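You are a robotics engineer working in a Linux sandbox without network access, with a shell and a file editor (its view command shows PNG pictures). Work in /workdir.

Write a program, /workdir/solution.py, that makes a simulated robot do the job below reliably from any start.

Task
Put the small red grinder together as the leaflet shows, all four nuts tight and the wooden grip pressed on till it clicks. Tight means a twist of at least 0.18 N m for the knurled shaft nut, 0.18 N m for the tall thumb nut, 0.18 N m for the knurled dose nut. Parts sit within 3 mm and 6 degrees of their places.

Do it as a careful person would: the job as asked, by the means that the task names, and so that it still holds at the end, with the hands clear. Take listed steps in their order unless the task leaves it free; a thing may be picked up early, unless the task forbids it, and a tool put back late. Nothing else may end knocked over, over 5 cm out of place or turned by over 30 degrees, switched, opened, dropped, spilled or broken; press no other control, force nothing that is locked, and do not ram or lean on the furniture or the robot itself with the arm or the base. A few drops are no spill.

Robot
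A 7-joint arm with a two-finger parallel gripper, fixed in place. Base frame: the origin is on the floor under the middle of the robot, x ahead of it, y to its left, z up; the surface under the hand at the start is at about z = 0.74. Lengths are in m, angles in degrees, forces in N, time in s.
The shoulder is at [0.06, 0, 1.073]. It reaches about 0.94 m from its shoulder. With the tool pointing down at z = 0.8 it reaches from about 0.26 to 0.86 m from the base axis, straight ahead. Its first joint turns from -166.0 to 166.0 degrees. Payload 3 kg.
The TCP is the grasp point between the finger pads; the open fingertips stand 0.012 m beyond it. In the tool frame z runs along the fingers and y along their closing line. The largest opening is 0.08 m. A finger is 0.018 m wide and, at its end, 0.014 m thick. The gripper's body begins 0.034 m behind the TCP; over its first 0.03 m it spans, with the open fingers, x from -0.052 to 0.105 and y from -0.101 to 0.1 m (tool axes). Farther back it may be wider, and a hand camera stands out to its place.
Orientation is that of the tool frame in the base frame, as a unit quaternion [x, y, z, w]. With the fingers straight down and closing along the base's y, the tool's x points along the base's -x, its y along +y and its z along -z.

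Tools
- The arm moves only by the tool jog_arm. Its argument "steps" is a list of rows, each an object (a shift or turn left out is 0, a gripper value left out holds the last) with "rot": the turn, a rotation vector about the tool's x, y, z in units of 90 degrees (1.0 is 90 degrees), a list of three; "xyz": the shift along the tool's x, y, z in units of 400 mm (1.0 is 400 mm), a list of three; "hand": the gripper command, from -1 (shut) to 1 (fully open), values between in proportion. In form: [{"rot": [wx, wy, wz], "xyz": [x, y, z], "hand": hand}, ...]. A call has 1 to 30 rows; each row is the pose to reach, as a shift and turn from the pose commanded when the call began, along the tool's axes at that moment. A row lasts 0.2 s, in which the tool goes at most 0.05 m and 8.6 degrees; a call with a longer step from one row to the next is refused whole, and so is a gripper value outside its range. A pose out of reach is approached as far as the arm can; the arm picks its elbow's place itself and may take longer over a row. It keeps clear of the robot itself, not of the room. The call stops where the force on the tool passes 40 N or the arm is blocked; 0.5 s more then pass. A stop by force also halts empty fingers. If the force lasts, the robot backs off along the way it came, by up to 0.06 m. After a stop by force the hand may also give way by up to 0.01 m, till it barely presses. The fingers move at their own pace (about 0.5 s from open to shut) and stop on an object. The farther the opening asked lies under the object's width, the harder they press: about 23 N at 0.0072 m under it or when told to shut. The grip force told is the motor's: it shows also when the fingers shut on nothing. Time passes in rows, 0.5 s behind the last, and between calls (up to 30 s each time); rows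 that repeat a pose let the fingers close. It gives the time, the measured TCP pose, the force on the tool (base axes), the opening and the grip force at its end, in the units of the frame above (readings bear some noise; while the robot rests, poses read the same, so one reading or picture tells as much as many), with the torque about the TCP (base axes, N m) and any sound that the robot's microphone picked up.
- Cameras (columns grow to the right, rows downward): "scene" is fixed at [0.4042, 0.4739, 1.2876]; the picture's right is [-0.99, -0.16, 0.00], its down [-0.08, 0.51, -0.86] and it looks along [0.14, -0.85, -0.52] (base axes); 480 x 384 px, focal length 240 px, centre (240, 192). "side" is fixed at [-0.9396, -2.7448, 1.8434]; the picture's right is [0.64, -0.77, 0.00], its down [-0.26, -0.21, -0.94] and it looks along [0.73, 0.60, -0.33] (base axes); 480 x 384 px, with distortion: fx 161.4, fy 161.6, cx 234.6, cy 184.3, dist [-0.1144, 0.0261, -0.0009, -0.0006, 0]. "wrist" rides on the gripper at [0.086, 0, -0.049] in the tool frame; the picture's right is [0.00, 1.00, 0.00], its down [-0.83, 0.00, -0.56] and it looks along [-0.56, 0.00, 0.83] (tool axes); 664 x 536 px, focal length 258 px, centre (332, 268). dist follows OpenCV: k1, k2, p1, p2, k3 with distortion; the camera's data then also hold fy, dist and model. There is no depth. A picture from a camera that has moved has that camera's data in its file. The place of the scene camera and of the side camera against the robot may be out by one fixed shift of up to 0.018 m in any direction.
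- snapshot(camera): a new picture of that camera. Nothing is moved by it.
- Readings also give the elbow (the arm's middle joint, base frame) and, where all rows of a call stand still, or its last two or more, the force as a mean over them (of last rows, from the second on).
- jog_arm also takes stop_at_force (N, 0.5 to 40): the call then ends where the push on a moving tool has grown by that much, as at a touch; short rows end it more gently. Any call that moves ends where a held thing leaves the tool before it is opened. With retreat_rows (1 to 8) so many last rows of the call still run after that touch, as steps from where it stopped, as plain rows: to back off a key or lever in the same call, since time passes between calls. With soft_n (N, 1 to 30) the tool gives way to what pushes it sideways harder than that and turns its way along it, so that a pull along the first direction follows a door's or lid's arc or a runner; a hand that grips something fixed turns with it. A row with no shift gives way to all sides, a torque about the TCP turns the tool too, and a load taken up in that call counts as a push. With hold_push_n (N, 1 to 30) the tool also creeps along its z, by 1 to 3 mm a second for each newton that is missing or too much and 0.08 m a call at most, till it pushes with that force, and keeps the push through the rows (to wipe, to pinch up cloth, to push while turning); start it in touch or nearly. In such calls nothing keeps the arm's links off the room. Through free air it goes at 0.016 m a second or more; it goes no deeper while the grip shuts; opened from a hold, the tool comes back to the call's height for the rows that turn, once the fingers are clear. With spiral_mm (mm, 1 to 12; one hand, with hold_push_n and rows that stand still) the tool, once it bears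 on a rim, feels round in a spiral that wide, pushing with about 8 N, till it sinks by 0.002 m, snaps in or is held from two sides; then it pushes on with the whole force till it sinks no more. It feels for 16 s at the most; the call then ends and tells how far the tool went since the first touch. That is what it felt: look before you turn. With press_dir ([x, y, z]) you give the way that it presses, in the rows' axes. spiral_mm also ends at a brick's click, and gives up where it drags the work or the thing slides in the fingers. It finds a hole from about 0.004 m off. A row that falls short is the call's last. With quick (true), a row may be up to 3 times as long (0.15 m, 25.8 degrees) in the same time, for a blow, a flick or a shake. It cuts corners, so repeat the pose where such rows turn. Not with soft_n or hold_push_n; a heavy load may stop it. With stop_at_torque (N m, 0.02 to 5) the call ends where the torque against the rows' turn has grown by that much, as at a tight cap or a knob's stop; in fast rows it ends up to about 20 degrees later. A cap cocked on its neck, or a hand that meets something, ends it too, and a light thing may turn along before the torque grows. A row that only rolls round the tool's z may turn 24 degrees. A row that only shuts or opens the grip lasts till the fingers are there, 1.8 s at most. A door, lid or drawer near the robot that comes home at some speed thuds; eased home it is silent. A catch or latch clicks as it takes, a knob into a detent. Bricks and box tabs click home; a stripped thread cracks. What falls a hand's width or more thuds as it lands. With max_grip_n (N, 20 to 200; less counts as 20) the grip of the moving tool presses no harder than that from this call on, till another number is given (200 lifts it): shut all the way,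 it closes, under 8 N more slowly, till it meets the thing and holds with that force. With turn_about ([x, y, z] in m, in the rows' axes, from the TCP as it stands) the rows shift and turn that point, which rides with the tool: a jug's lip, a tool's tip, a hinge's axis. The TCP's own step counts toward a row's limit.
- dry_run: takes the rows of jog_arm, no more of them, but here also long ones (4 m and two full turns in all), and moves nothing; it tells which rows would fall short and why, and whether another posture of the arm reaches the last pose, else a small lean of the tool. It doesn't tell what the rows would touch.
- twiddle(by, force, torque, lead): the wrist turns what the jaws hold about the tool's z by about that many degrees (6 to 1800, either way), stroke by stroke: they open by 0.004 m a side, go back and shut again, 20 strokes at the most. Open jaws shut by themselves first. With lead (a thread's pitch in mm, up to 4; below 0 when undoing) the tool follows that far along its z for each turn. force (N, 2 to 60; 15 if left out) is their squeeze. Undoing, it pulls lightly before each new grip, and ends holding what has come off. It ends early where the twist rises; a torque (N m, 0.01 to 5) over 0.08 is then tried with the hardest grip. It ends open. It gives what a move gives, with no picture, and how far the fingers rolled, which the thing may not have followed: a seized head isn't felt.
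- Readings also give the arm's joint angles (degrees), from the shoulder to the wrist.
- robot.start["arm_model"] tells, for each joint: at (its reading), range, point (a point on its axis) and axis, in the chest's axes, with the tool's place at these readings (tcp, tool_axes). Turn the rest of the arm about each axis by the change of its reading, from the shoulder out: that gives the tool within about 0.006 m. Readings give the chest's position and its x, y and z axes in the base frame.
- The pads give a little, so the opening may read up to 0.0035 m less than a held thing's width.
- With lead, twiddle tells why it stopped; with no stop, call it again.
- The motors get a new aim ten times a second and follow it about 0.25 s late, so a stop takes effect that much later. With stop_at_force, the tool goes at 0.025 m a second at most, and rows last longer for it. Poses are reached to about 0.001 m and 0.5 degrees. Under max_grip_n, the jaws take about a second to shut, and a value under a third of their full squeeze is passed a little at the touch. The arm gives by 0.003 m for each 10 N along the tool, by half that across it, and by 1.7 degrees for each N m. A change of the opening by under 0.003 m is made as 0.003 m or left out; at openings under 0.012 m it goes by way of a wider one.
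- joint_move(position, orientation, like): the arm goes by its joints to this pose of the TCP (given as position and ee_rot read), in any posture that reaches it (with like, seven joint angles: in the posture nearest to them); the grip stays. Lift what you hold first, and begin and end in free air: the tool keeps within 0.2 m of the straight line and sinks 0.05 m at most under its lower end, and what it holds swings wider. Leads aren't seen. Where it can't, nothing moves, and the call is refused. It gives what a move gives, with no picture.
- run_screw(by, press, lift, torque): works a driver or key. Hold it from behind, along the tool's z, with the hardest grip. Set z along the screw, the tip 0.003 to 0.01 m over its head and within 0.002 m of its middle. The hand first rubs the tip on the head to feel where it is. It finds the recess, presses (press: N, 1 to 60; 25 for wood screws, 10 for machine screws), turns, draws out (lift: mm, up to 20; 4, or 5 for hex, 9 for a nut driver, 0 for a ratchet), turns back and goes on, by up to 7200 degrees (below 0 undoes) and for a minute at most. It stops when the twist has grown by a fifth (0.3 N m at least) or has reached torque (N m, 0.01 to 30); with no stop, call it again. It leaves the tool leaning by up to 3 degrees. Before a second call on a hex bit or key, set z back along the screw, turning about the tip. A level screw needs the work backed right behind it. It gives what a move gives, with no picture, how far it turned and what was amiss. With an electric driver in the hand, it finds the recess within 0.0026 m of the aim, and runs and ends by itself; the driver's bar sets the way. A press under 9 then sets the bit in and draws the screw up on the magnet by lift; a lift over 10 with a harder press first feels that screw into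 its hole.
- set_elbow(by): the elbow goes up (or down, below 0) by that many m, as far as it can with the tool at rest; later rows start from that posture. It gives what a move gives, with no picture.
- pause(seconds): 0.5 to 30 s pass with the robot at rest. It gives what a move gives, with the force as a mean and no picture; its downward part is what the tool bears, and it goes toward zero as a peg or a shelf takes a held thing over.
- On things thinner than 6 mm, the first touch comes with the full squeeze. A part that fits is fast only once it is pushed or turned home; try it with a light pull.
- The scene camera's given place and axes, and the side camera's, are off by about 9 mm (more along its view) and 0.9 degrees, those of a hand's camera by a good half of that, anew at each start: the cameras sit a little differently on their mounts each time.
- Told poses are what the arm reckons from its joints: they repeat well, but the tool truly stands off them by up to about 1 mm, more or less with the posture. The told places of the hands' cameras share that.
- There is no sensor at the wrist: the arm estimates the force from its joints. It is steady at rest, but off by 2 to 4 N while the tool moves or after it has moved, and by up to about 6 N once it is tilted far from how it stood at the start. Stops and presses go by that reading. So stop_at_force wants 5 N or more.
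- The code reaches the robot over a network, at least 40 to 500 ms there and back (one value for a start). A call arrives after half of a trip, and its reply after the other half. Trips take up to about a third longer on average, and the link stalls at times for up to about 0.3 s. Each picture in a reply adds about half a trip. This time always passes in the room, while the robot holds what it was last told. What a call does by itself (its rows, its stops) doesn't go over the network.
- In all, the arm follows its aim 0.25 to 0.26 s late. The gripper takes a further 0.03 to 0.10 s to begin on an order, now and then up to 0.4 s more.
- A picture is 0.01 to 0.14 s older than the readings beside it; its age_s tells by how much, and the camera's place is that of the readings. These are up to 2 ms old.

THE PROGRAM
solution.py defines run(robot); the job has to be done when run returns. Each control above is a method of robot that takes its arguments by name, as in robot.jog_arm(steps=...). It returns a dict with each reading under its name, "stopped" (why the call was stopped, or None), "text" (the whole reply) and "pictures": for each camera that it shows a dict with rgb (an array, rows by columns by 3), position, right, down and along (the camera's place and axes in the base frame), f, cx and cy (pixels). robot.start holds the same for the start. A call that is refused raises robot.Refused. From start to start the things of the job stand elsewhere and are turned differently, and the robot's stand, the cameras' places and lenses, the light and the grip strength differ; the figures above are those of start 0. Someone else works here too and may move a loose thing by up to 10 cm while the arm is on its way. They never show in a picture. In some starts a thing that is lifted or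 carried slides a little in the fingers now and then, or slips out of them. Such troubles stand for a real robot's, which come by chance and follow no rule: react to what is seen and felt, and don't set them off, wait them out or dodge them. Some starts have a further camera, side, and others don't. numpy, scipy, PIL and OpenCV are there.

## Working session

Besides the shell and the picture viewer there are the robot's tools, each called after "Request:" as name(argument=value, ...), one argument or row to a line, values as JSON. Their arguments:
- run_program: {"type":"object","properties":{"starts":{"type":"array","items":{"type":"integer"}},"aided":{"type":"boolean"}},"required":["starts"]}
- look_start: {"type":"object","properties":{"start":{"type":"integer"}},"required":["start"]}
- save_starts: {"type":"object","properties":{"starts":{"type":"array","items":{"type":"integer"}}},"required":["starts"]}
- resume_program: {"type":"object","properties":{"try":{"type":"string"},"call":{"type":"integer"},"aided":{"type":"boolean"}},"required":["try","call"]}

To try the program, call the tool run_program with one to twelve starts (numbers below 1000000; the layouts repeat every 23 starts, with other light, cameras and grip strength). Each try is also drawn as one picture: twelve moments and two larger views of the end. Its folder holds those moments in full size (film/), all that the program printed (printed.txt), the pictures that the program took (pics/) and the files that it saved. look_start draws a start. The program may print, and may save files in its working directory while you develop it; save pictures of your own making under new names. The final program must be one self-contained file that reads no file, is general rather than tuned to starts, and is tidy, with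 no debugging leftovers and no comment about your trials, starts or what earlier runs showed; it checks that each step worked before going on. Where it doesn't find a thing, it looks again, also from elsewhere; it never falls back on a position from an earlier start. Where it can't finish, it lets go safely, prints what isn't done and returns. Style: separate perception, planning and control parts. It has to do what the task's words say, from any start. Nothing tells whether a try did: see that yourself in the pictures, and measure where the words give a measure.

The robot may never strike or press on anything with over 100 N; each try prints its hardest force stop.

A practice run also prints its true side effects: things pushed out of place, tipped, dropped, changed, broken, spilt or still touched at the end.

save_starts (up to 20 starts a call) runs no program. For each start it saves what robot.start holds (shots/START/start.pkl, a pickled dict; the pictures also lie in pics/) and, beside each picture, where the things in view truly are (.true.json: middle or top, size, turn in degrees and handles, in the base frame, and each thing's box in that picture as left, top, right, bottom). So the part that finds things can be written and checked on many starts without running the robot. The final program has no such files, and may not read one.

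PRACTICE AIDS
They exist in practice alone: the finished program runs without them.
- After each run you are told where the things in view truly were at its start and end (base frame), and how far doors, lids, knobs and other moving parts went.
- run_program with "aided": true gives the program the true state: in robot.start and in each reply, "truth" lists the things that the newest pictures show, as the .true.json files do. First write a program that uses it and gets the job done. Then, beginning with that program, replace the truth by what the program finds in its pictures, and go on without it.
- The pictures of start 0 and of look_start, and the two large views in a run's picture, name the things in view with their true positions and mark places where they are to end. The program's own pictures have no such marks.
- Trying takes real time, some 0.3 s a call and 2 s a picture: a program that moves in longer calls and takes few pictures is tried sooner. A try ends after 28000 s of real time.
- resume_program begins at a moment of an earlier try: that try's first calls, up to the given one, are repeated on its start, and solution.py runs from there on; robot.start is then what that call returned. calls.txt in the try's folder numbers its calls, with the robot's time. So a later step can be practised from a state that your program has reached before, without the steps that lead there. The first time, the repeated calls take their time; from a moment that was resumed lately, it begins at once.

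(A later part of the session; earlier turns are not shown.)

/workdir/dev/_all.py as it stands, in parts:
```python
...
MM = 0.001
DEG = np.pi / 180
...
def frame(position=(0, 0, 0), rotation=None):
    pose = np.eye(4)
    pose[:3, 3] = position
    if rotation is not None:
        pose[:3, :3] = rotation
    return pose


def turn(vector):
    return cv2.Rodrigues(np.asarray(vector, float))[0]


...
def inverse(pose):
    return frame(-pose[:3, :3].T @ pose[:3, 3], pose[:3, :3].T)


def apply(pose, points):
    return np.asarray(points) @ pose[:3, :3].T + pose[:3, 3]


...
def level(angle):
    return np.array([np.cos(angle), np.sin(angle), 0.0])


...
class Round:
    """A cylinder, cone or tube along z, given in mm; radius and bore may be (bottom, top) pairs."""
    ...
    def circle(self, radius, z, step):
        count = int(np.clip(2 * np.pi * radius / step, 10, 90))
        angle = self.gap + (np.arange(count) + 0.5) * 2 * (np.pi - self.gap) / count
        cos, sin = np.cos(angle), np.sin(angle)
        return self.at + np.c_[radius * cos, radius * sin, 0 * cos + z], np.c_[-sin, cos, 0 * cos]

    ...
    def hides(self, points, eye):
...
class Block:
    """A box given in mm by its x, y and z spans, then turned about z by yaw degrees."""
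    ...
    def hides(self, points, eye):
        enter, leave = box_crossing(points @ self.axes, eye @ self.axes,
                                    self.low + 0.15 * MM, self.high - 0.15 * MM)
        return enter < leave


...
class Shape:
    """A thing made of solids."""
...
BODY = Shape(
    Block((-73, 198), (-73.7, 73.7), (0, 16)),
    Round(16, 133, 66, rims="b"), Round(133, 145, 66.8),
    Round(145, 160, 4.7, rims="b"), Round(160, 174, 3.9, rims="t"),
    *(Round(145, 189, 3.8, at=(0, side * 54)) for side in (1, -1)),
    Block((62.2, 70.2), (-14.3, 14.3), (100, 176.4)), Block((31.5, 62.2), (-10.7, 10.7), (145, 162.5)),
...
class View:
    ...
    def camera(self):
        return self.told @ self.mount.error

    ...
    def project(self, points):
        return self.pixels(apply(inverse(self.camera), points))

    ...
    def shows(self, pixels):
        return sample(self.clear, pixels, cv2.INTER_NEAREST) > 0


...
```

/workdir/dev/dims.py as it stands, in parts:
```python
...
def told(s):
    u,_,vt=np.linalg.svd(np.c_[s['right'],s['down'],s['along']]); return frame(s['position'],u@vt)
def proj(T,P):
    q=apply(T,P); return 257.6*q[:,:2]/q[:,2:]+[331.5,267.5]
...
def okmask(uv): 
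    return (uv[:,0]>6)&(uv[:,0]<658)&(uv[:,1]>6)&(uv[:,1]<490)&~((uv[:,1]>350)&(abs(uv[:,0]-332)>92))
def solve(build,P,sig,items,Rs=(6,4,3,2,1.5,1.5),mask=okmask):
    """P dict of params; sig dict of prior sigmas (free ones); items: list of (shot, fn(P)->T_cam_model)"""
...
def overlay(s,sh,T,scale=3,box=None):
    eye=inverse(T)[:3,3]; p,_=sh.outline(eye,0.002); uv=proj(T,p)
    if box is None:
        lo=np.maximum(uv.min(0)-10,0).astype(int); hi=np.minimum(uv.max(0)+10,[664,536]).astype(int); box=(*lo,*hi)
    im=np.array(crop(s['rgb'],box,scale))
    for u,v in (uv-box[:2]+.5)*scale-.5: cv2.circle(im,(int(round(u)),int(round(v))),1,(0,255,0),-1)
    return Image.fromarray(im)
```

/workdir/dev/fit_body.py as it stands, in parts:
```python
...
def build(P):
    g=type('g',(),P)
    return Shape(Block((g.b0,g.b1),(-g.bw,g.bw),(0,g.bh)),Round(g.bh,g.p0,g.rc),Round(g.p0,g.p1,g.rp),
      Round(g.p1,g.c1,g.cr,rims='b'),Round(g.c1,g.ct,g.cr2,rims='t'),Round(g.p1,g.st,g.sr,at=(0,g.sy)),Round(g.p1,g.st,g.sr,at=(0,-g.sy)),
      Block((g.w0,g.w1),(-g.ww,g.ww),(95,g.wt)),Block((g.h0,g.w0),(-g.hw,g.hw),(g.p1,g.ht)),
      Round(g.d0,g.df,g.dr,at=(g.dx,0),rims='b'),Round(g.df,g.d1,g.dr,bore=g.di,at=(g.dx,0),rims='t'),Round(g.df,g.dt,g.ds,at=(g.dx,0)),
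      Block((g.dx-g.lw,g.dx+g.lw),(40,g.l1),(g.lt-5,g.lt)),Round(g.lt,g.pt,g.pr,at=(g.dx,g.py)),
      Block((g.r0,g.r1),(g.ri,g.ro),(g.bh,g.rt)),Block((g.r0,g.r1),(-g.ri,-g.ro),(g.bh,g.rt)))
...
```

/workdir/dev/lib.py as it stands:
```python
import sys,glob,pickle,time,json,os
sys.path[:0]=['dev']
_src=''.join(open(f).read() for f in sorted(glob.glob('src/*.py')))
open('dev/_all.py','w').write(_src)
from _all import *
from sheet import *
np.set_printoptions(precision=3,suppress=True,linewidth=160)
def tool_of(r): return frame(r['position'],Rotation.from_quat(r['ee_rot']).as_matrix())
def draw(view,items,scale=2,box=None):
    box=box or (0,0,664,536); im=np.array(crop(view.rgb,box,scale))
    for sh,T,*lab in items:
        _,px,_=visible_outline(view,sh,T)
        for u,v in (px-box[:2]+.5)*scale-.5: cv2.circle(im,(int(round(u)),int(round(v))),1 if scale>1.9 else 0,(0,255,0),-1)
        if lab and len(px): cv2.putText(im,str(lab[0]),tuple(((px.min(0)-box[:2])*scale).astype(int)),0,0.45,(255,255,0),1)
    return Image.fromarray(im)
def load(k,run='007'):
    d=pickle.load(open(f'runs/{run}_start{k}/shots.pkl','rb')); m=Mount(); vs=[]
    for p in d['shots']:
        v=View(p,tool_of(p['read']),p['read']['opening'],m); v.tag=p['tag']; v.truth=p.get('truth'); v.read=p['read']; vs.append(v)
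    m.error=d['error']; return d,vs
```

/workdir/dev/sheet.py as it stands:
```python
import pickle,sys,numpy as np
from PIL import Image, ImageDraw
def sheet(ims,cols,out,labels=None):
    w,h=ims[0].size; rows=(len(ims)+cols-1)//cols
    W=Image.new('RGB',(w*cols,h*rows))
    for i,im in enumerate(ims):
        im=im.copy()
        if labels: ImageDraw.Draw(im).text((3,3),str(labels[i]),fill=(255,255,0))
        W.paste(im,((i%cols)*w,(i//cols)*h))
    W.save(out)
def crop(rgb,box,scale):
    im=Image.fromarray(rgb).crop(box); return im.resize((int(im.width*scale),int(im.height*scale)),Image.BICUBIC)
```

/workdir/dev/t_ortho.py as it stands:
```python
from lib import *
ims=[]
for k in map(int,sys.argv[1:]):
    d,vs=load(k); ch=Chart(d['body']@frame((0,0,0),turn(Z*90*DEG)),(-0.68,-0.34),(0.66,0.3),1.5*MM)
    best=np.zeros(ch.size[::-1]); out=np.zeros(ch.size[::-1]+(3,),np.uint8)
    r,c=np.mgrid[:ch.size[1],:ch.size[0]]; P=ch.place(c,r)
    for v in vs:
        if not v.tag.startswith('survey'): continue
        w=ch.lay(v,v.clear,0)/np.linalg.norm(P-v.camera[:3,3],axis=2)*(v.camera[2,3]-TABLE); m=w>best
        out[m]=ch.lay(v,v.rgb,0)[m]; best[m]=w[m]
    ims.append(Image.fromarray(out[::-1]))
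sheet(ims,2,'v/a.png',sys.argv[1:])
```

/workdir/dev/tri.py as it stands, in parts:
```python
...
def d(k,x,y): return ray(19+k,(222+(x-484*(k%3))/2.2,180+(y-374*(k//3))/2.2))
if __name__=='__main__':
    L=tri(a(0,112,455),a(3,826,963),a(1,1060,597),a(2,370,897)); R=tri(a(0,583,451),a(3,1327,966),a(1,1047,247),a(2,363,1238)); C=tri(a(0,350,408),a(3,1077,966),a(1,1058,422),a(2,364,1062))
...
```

View /workdir/v/a.png

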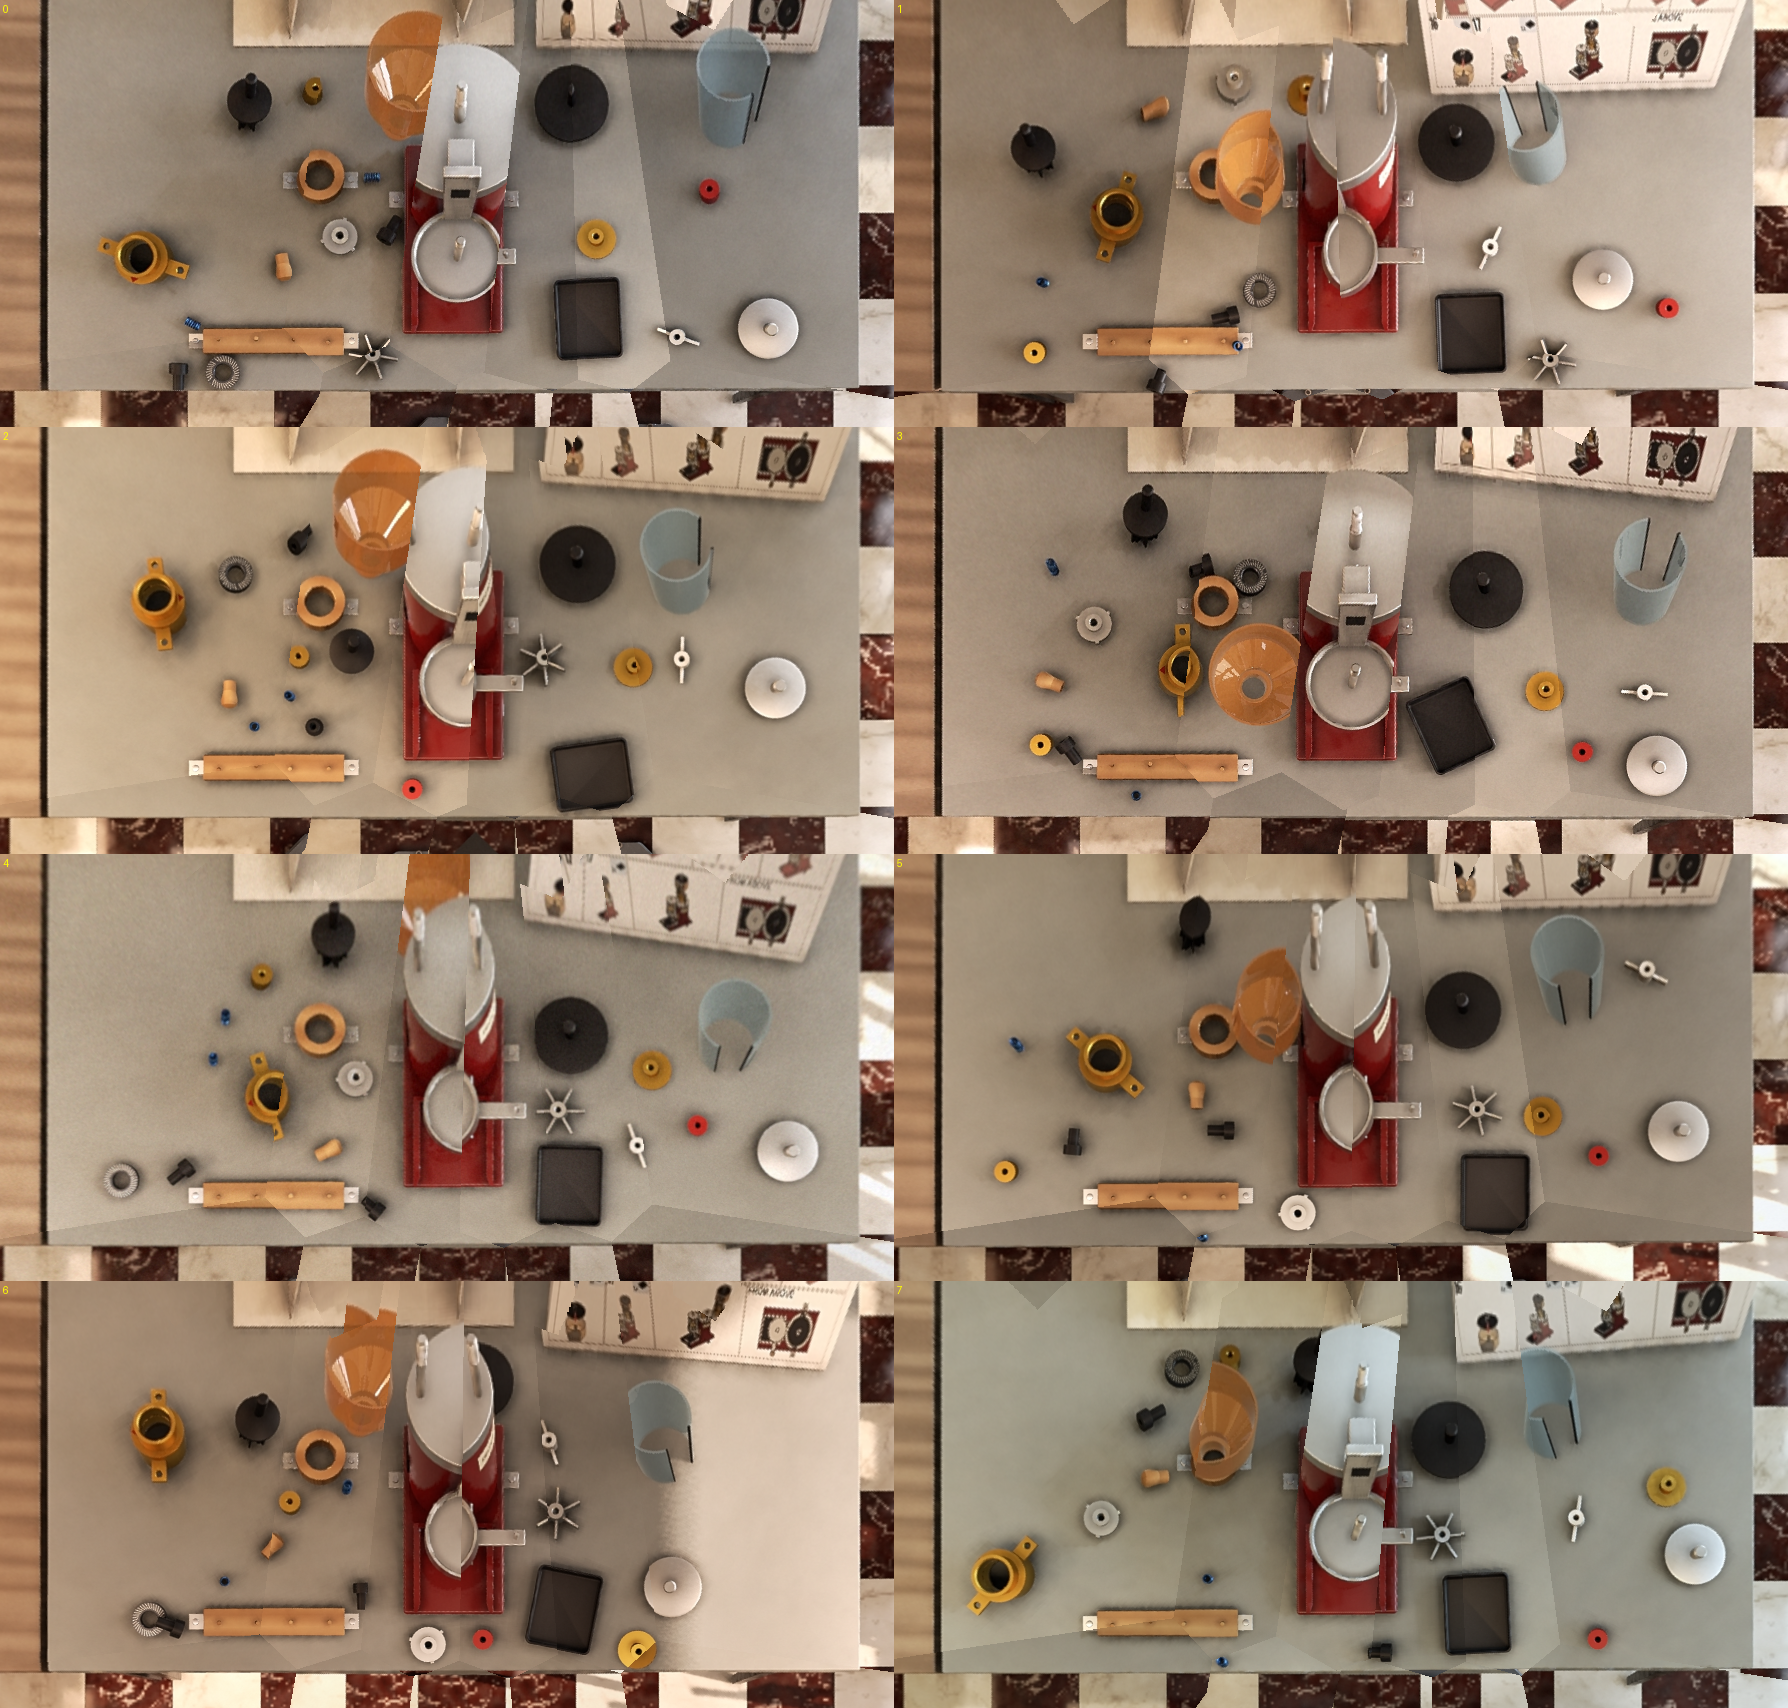

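View /workdir/v/b.png

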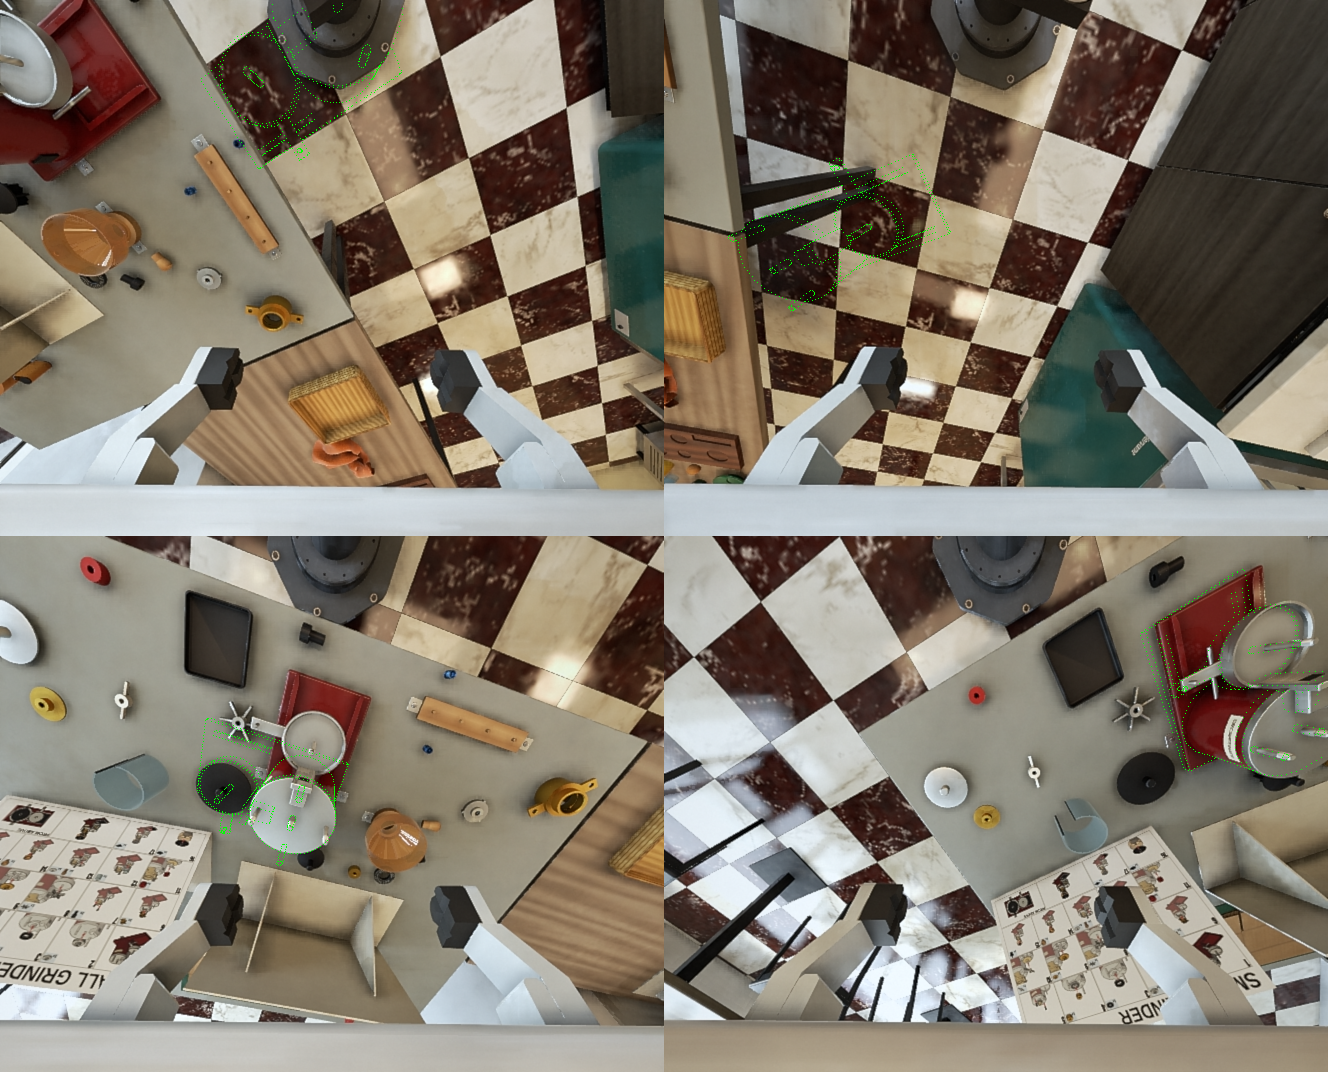

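```bash
cd /workdir && python3 dev/t_ortho.py 8 9 10 11
cat > dev/t.py <<'EOF'
from lib import *
d,vs=load(3); ims=[]
for v in vs: print(v.tag, apply(inverse(d['body']),v.camera[:3,3])*1000, v.read['joint angles'])
sheet([Image.fromarray(v.rgb) for v in vs if v.tag in('survey-10,288','survey-10,-288','survey170,0','survey-10,-96')],2,'v/b.png')
EOF
python3 dev/t.py
```

```text
body [ 160.524 -107.037  350.699] [21.5, -3.7, 3.9, 126.9, -0.6, 56.7, 70.1]
body [104.536  16.356 482.193] [15.9, 13.7, 2.7, 86.9, 0.6, 103.7, 2.7]
body [192.691  40.701 350.49 ] [15.9, -10.5, 3.0, 134.6, 0.6, 55.1, 3.0]
body [-43.692 116.108 349.986] [14.5, 5.2, -2.6, 115.9, 1.0, 59.3, -114.2]
survey170,-480 [ 280.021 -314.045  347.716] [56.3, 20.5, 3.4, 95.2, -0.7, 68.7, 4.6]
survey170,-240 [ 315.015 -102.987  347.936] [48.0, -12.0, -1.0, 136.7, 0.2, 59.5, 4.6]
survey170,0 [355.002  74.193 347.432] [23.8, -39.0, 0.3, 159.3, 0.5, 64.0, 3.1]
survey170,240 [367.41  214.163 347.521] [-10.3, -45.8, -0.5, 163.3, -0.3, 66.7, -1.6]
survey170,480 [337.376 371.735 347.242] [-38.0, -24.0, -1.2, 148.2, -1.0, 59.9, -4.5]
survey-10,480 [171.253 396.793 347.531] [-32.0, 2.2, 3.1, 120.5, -0.3, 61.6, -2.7]
survey-10,288 [186.291 256.145 347.246] [-12.3, -8.9, 0.3, 133.4, -0.1, 59.5, -1.2]
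survey-10,96 [187.227 124.321 347.232] [6.0, -10.2, 1.3, 134.9, 0.5, 59.4, 0.3]
survey-10,-96 [171.445 -14.553 347.624] [14.6, -1.2, 10.4, 124.5, 0.5, 61.0, 2.1]
survey-10,-288 [ 148.379 -167.306  347.928] [38.2, 15.8, 0.7, 101.9, 0.0, 66.6, 3.1]
survey-10,-480 [ 125.717 -333.852  347.634] [47.5, 45.7, 2.5, 54.5, -1.5, 84.2, 4.0]
```

View /workdir/v/a.png

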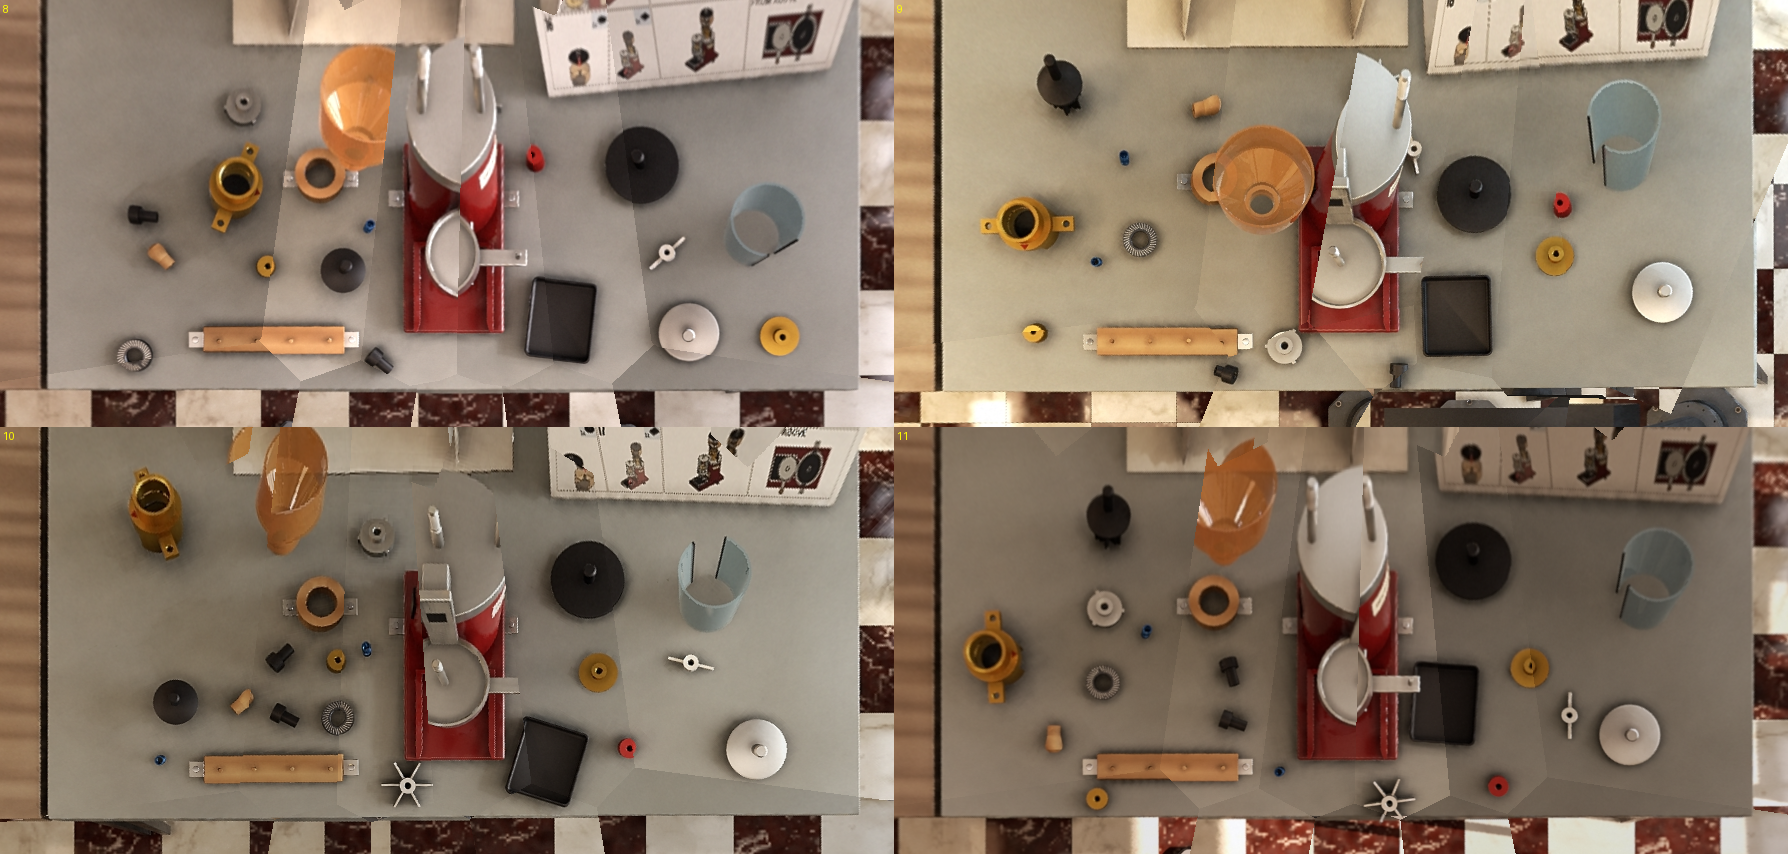

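View /workdir/v/b.png

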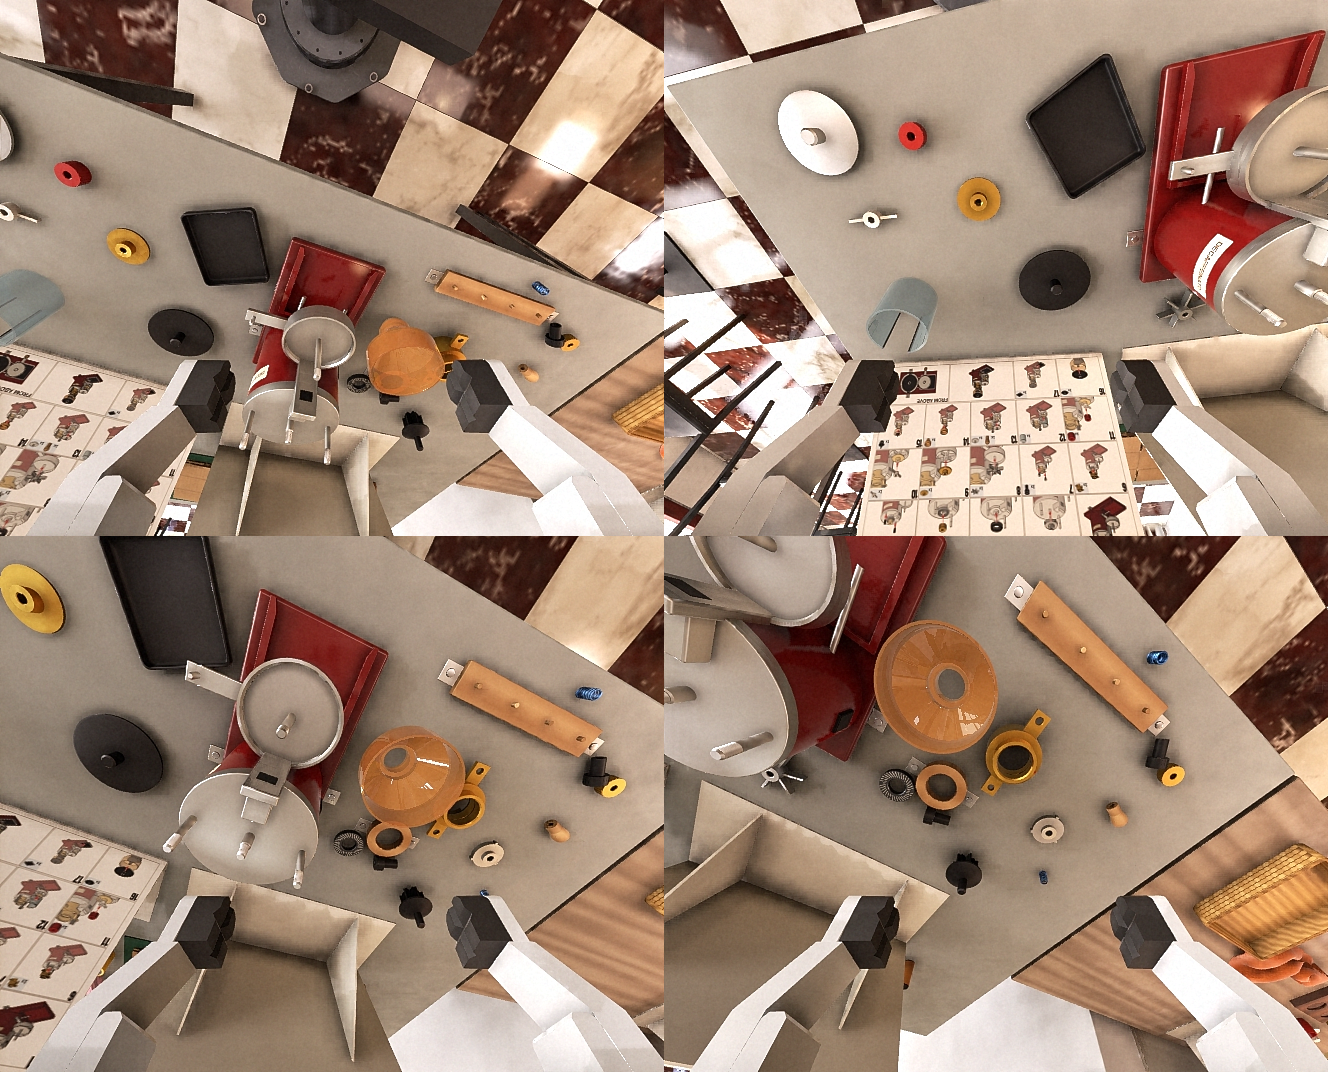

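```bash
cd /workdir && cat dev/fit_parts.py dev/dims.py | cut -c1-330; ls v
```

```text
from dims import *
A=pickle.load(open('runs/004_start0/shots.pkl','rb'));B=pickle.load(open('runs/005_start0/shots.pkl','rb'))
C=pickle.load(open('dev/body0.pkl','rb')); K=cal(C)
parts={
'carrier':(lambda g:[Round(0,g.h,g.r),Round(g.h,15,g.hr,bore=g.b)]+[Block((g.r-1,g.l),(-g.w,g.w),(0,g.lh),yaw=120*k) for k in range(3)],dict(h=7,r=25,hr=11,b=4.8,l=28,w=2,lh=7),(608,-125,149),[A[10],B[13],A[9]]),
'ring':(lambda g:[Round(0,g.h,g.r,bore=g.b)],dict(h=9,r=25,b=12),(589,141,0),[A[11],B[14]]),
'snut':(lambda g:[Round(0,g.h,g.r,bore=g.b)],dict(h=14,r=15,b=4.5),(788,-249,0),[B[28],B[30]]),
'dnut':(lambda g:[Round(0,g.h,g.r,bore=g.b)],dict(h=18,r=14,b=4.5),(260,-562,0),[B[29],B[31]]),
'housing':(lambda g:[Round(0,g.h,g.r),Round(g.h,50,g.nr,bore=g.nb),Block((30,64),(-g.w,g.w),(g.e0,g.e1)),Block((-30,-64),(-g.w,g.w),(g.e0,g.e1)),Round(g.e1,g.e1+.05,g.b,at=(54,0),rims='t'),Round(g.e1,g.e1+.05,g.b,at=(-54,0),rims='t')],dict(h=34,r=36,nr=27,nb=23,w=10,e0=16,e1=21,b=5),(786,99,-153),[A[13],A[14],B[15],B[16]]),
'star':(lambda g:[Round(0,20,g.hr,bore=g.b)]+[Block((10,g.l),(-g.w,g.w),(0,g.lh),yaw=60*k) for k in range(6)],dict(hr=11,b=4.8,l=37,w=1.5,lh=14),(447,-35,35),[A[17],B[20],A[9]]),
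'plate':(lambda g:[Round(0,g.h,g.r),Round(g.h,14,g.hr,bore=g.b)],dict(h=3,r=29,hr=11,b=4.8),(332,-395,0),[A[18],B[21]]),
'sweeper':(lambda g:[Round(0,12,g.hr,bore=g.b)]+[Block((10,g.l),(-g.w,g.w),(g.l0,g.lh),yaw=180*k) for k in range(2)],dict(hr=11,b=4.8,l=34,w=1.5,lh=9,l0=2),(143,-379,-155),[A[19]]),
'glass':(lambda g:[Round(0,78,g.r,bore=g.b,gap=g.a)]+[Block((g.b,g.r),(-1,1),(0,78),yaw=k*g.a) for k in(-1,1)],dict(r=43,b=40,a=26),(322,-659,-165),[A[20],B[23]]),
'slid':(lambda g:[Round(g.h0,g.h,g.r),Round(g.h,27,g.k,rims='b'),Round(27,30,(g.k,g.k2),rims='t')],dict(h0=6,h=9,r=44,k=8,k2=6.5),(58,-482,0),[A[21],B[24]]),
'llid':(lambda g:[Round(g.h0,g.h,g.r),Round(g.h,27,g.k,rims='b'),Round(27,30,(g.k,g.k2),rims='t')],dict(h0=6,h=9,r=56,k=8,k2=6.5),(498,-509,0),[A[16],B[19]]),
'guard':(lambda g:[Round(0,g.h0,g.f,rims=''),Round(g.h0,g.h,g.r),Round(g.h,72,g.k,rims='b'),Round(72,75,(g.k,g.k2),rims='t')],dict(h0=34,h=37,r=30,k=6,k2=4.5,f=19),(830,-152,0),[B[18],B[32]]),
'hopper':(lambda g:[Round(0,g.a,g.r0,bore=14),Round(g.a,g.b,g.r1,bore=14),Round(g.b,g.c,(g.r1,g.r),bore=(18,52)),Round(g.c,98,g.r,bore=g.ri)],dict(a=12,b=26,c=60,r0=19,r1=22,r=55,ri=52.5),(663,-304,0),[A[15],A[1],A[0],A[2]]),
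'tray':(lambda g:[Block((-g.a,g.a),(-g.b,-g.b+g.t),(0,16)),Block((-g.a,g.a),(g.b,g.b-g.t),(0,16)),Block((-g.a,-g.a+g.t),(-g.b,g.b),(0,16)),Block((g.a,g.a-g.t),(-g.b,g.b),(0,16))],dict(a=50,b=58,t=3),(258,-302,-132),[A[22],B[25],B[33]]),
}
ims=[]
for n in sys.argv[1:] or parts:
    f,D,(x,y,yaw),shots=parts[n]; build=lambda P:Shape(*f(type('g',(),P)))
    P=dict(D,x=x,y=y,z=740.5,yaw=yaw); sig={k:2 for k in D}; sig.update(x=2,y=2,z=.5,yaw=3)
    mk=lambda s:(lambda P: inverse(told(s)@K)@frame(np.array([P['x'],P['y'],P['z']])*MM,turn(Z*P['yaw']*DEG)))
    P,sd,e=solve(build,P,sig,[(s,mk(s)) for s in shots],Rs=(5,4,3,2,1.5))
    print(n,round(e,2),' '.join(f'{k}={P[k]:.1f}' for k in sig))
    for s in shots[:1]+shots[1:][-1:] if n!='hopper' else shots[:2]:
        im=overlay(s,build(P),mk(s)(P),3); im.thumbnail((300,270)); W=Image.new('RGB',(300,270)); W.paste(im); ims.append(W)
sheet(ims,6,'v/b.png')
"""dev tool: joint fit of drawing dimensions + hand-eye on stored shots"""
import sys,pickle,numpy as np,cv2
sys.path[:0]=['dev','src']
import a_geometry as G
from a_geometry import *
from sheet import *
np.set_printoptions(precision=3,suppress=True,linewidth=160)
def told(s):
    u,_,vt=np.linalg.svd(np.c_[s['right'],s['down'],s['along']]); return frame(s['position'],u@vt)
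def proj(T,P):
    q=apply(T,P); return 257.6*q[:,:2]/q[:,2:]+[331.5,267.5]
def prep(s):
    if 'img' not in s: s['img']=cv2.GaussianBlur(np.sqrt(s['rgb'].astype(np.float32)+8),(0,0),0.6)
    return s['img']
def search(img,uv,n,R):
    t=np.arange(-R-1,R+1.01,0.25); tan=np.c_[-n[:,1],n[:,0]]
    prof=0
    for k in (-1,0,1):
        q=(uv[:,None]+k*tan[:,None]+t[None,:,None]*n[:,None]).astype(np.float32)
        prof=prof+cv2.remap(img,q[...,0],q[...,1],cv2.INTER_CUBIC,borderMode=cv2.BORDER_REPLICATE)/3
    g=np.linalg.norm(prof[:,4:]-prof[:,:-4],axis=2); t=t[2:-2]
    pk=(g[:,1:-1]>=g[:,:-2])&(g[:,1:-1]>g[:,2:])
    sc=np.where(pk,np.minimum(g[:,1:-1],3)*np.exp(-.5*(t[1:-1]/(0.7*R))**2),0)
    i=sc.argmax(1)+1; r=np.arange(len(uv)); a,b,c=g[r,i-1],g[r,i],g[r,i+1]
    off=t[i]+0.25*np.clip(0.5*(a-c)/(a-2*b+c-1e-9),-1,1)
    return off,np.where(sc.max(1)>0,b,0)
_lp=G.line_points
def lp(a,b,step):
    n=10; sh=(np.arange(n)[:,None]+.5)/n; return a+sh*(b-a),np.tile(unit(b-a),(n,1))
def circ(self,radius,z,step):
    n=60; ang=self.gap+(np.arange(n)+.5)*2*(np.pi-self.gap)/n; c,s=np.cos(ang),np.sin(ang)
    return self.at+np.c_[radius*c,radius*s,0*c+z],np.c_[-s,c,0*c]
def fixed():
    G.line_points=lp; G.Round.circle=circ
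def allpts(shape,eye):
    return map(np.vstack,zip(*(e for s in shape.solids for e in s.outline(eye,0.003))))
def okmask(uv): 
    return (uv[:,0]>6)&(uv[:,0]<658)&(uv[:,1]>6)&(uv[:,1]<490)&~((uv[:,1]>350)&(abs(uv[:,0]-332)>92))
def solve(build,P,sig,items,Rs=(6,4,3,2,1.5,1.5),mask=okmask):
    """P dict of params; sig dict of prior sigmas (free ones); items: list of (shot, fn(P)->T_cam_model)"""
    fixed(); P=dict(P); P0=dict(P); keys=list(sig)
    for R in Rs:
        sh=build(P); obs=[]
        for s,fn in items:
            T=fn(P); eye=inverse(T)[:3,3]; p,w=allpts(sh,eye); uv=proj(T,p); d=proj(T,p+w*1e-4)-uv; n=unit(np.c_[-d[:,1],d[:,0]])
            m=~sh.hides(p,eye)&mask(uv)&(apply(T,p)[:,2]>0.02); 
            if not m.any(): continue
            off,g=search(prep(s),uv[m],n[m],R)
            obs.append((fn,eye,m,uv[m]+off[:,None]*n[m],n[m],np.clip((g-0.15)/0.5,0,1)))
        def res(Q):
            sh=build(Q); o=[]
            for fn,eye,m,tg,n,w in obs:
                p,_=allpts(sh,eye)
                o.append(((proj(fn(Q),p[m])-tg)*n).sum(1) if len(p)==len(m) else np.zeros(m.sum()))
            return np.concatenate(o)
        w0=np.concatenate([o[5] for o in obs]); r0=res(P)
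        J=np.array([(res({**P,k:P[k]+0.01})-r0)/0.01 for k in keys]).T; J[abs(J)>500]=0
        s_=np.array([sig[k] for k in keys]); d0=np.array([P[k]-P0[k] for k in keys]); dx=np.zeros(len(keys))
        for it in range(8):
            r=r0+J@dx; w=w0/(1+(r/(0.25*R))**2)
            H=J.T@(w[:,None]*J)+np.diag(1/s_**2); dx=-np.linalg.solve(H,J.T@(w*r0)+d0/s_**2)
        for k,v in zip(keys,dx): P[k]+=v
    sd=np.sqrt(np.diag(np.linalg.inv(H)))
    return P,dict(zip(keys,sd)),np.median(abs(r[w0>.5]))
def cal(P): return frame(np.array([P['cx'],P['cy'],P['cz']])*MM,turn(np.array([P['ca'],P['cb'],P['cc']])*DEG))
def overlay(s,sh,T,scale=3,box=None):
    eye=inverse(T)[:3,3]; p,_=sh.outline(eye,0.002); uv=proj(T,p)
    if box is None:
        lo=np.maximum(uv.min(0)-10,0).astype(int); hi=np.minimum(uv.max(0)+10,[664,536]).astype(int); box=(*lo,*hi)
    im=np.array(crop(s['rgb'],box,scale))
    for u,v in (uv-box[:2]+.5)*scale-.5: cv2.circle(im,(int(round(u)),int(round(v))),1,(0,255,0),-1)
    return Image.fromarray(im)
a.png
b.png
c.png
d.png
l0.png
l1.png
l2.png
l3.png
l4.png
l5.png
l6.png
m0.png
m1.png
m2.png
sc.png
```

```bash
cd /workdir && cat > dev/truth.py <<'EOF'
from lib import *
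def truths(vs):
    out=[]
    for v in vs:
        for t in v.truth or []:
            if not any(o['name']==t['name'] and np.linalg.norm(np.subtract(o['centre'],t['centre']))<0.012 for o in out): out.append(t)
    return out
if __name__=='__main__':
  for k in range(12):
    d,vs=load(k); T=truths(vs); B=inverse(d['body'])
    print(k,len(T),[ (t['name'].split()[-2][:5]+t['name'].split()[-1][:3],*np.round(apply(B,t['centre'])*1000).astype(int).tolist(),t['tilt']) for t in T if t['tilt']>1 or 'spring' in t['name']])
EOF
python3 dev/truth.py
cat > dev/t.py <<'EOF'
from truth import *
ims=[];lab=[]
for k in range(12):
    d,vs=load(k)
    for t in truths(vs):
        if 'thumb' in t['name'] or 'grip' in t['name']:
            c=np.array(t['centre']); v=min((v for v in vs if v.shows(v.project(c)[None])[0] and not BODY.hides(apply(inverse(d['body']),c)[None],apply(inverse(d['body']),v.camera[:3,3]))[0]),key=lambda v:np.linalg.norm(v.camera[:3,3]-c))
            u=v.project(c); a=v.project(c+0.03*level((t['yaw']+90)*DEG)); im=np.array(crop(v.rgb,(int(u[0])-28,int(u[1])-28,int(u[0])+28,int(u[1])+28),3))
            cv2.circle(im,tuple(((a-u+28)*3).astype(int)),3,(0,255,0),-1)
            ims.append(Image.fromarray(im)); lab.append(f"{k} t{t['tilt']} z{t['centre'][2]*1000-740:.0f}")
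sheet(ims,9,'v/a.png',lab)
EOF
python3 dev/t.py
```

```text
0 17 [('coilspr', -31, -124, 7, 90), ('coilspr', 184, -390, 7, 90), ('thumbnut', 48, -98, 12, 90), ('thumbnut', 266, -410, 11, 79)]
1 18 [('thumbnut', 271, -284, 13, 90), ('thumbnut', 177, -185, 13, 90), ('coilspr', 126, -454, 11, 0), ('coilspr', 217, -167, 21, 0)]
2 18 [('thumbnut', -125, -231, 13, 90), ('thumbnut', 150, -208, 19, 180), ('coilspr', 106, -244, 11, 0), ('coilspr', 149, -301, 11, 0)]
3 18 [('thumbnut', 185, -414, 11, 79), ('thumbnut', -80, -221, 13, 90), ('coilspr', -82, -439, 11, 0), ('coilspr', 255, -317, 11, 0)]
4 18 [('thumbnut', 178, -408, 13, 90), ('thumbnut', 228, -122, 13, 90), ('coilspr', 13, -362, 11, 0), ('coilspr', -48, -344, 11, 0)]
5 17 [('coilspr', -8, -494, 11, 0), ('amberhop', -12, -126, 50, 3), ('thumbnut', 132, -410, 13, 90), ('thumbnut', 116, -191, 13, 90), ('coilspr', 276, -216, 11, 0)]
6 19 [('coilspr', 14, -161, 11, 0), ('thumbnut', 215, -423, 15, 100), ('thumbnut', 173, -140, 13, 90), ('coilspr', 151, -344, 11, 0)]
7 19 [('coilspr', 274, -185, 11, 0), ('coilspr', 148, -207, 11, 0), ('thumbnut', -89, -296, 13, 90), ('thumbnut', 256, 49, 13, 90), ('levergri', -1, -292, 11, 82)]
8 18 [('coilspr', 45, -130, 11, 0), ('coilspr', -159, -131, 11, 0), ('amberhop', -62, -148, 50, 4), ('thumbnut', 242, -109, 11, 79), ('thumbnut', 28, -460, 13, 90)]
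9 19 [('thumbnut', 263, 75, 13, 90), ('thumbnut', 260, -183, 13, 90), ('levergri', -133, -216, 11, 84), ('coilspr', -58, -335, 11, 0), ('coilspr', 93, -374, 11, 0)]
10 18 [('coilspr', 40, -130, 11, 0), ('thumbnut', 50, -259, 13, 90), ('thumbnut', 137, -252, 13, 90), ('coilspr', 199, -437, 11, 0)]
11 18 [('coilspr', 216, -100, 11, 0), ('thumbnut', 73, -176, 13, 90), ('thumbnut', 144, -172, 13, 90), ('coilspr', 12, -303, 11, 0)]
```

View /workdir/v/a.png

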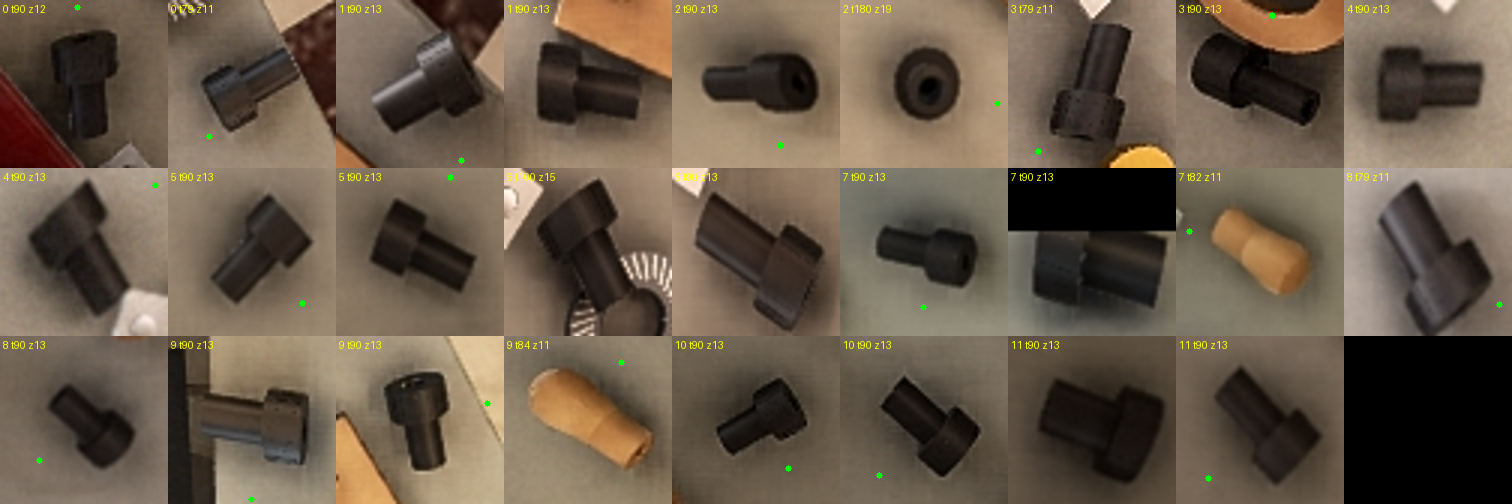

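```bash
cd /workdir && cat > dev/fit_fix.py <<'EOF'
from dims import *
R={k:pickle.load(open(f'runs/007_start{k}/shots.pkl','rb')) for k in (2,3,9,10,11)}
def plate(g,s,a): return [Block((-g.bw,g.bw),(s*a,s*g.bl),(0,g.bh)),Round(g.bh,g.dh,g.dr,at=(0,s*g.dy),rims='b')]
parts={
'rack':(lambda g:[Block((-g.w,g.w),(-g.l,g.l),(0,g.h))]+[Round(g.h,g.ph,g.pr,at=(0,g.p*k),rims='t') for k in(-1.5,-.5,.5,1.5)]+plate(g,1,g.l)+plate(g,-1,g.l),dict(w=19.5,l=105,h=10,ph=22,pr=3.5,p=55,bw=11,bl=127,bh=3,dh=6,dr=4,dy=116),(211,-269,0),(2,10,11)),
'stand':(lambda g:[Round(0,g.h,g.r,bore=g.b)]+plate(g,1,g.r)+plate(g,-1,g.r),dict(h=18,r=34,b=22,bw=11,bl=56,bh=3,dh=6,dr=4,dy=46),(-35,-198,0),(2,10,11)),
}
ims=[]
for n in parts:
    f,D,(x,y,yaw),ks=parts[n]; build=lambda P:Shape(*f(type('g',(),P)))
    P=dict(D,x=x,y=y,yaw=yaw); sig={k:3 for k in D}; sig.update(x=3,y=3,yaw=1); items=[]
    for k in ks:
        d=R[k]
        for s in d['shots']:
            C=inverse(told(s)@d['error'])@d['body']; c=apply(C,np.array([x,y,0])*MM)
            if np.linalg.norm(c)<0.42 and okmask(proj(C,np.array([[x,y,0]])*MM))[0] and inverse(C)[1,3]<-0.05:
                items.append((s,(lambda C:lambda P:C@frame(np.array([P['x'],P['y'],0])*MM,turn(Z*P['yaw']*DEG)))(C)))
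    P,sd,e=solve(build,P,sig,items,Rs=(5,4,3,2,1.5))
    print(n,len(items),round(e,2),' '.join(f'{k}={P[k]:.1f}' for k in sig))
    for s,fn in items[:3]:
        im=overlay(s,build(P),fn(P),3); im.thumbnail((500,400)); W=Image.new('RGB',(500,400)); W.paste(im); ims.append(W)
sheet(ims,3,'v/a.png')
EOF
python3 dev/fit_fix.py
cat > dev/t.py <<'EOF'
from lib import *
ims=[]
for k,i in((9,4),(9,5),(8,0),(8,5)):
    d,vs=load(k); ims.append(Image.fromarray(vs[i].rgb)); print(vs[i].tag,apply(inverse(d['body']),vs[i].camera[:3,3]))
sheet(ims,2,'v/b.png')
EOF
python3 dev/t.py
```

```text
rack 12 0.45 w=19.4 l=104.7 h=10.5 ph=18.1 pr=2.6 p=55.1 bw=11.4 bl=126.9 bh=2.6 dh=6.0 dr=4.3 dy=117.0 x=210.8 y=-269.8 yaw=0.1
stand 6 0.41 h=15.9 r=35.9 b=21.8 bw=11.7 bl=56.0 bh=2.6 dh=6.0 dr=4.0 dy=46.3 x=-30.0 y=-200.4 yaw=-0.2
body [0.043 0.069 0.362]
body [-0.078  0.105  0.35 ]
body [ 0.032 -0.063  0.358]
body [-0.007  0.128  0.349]
```

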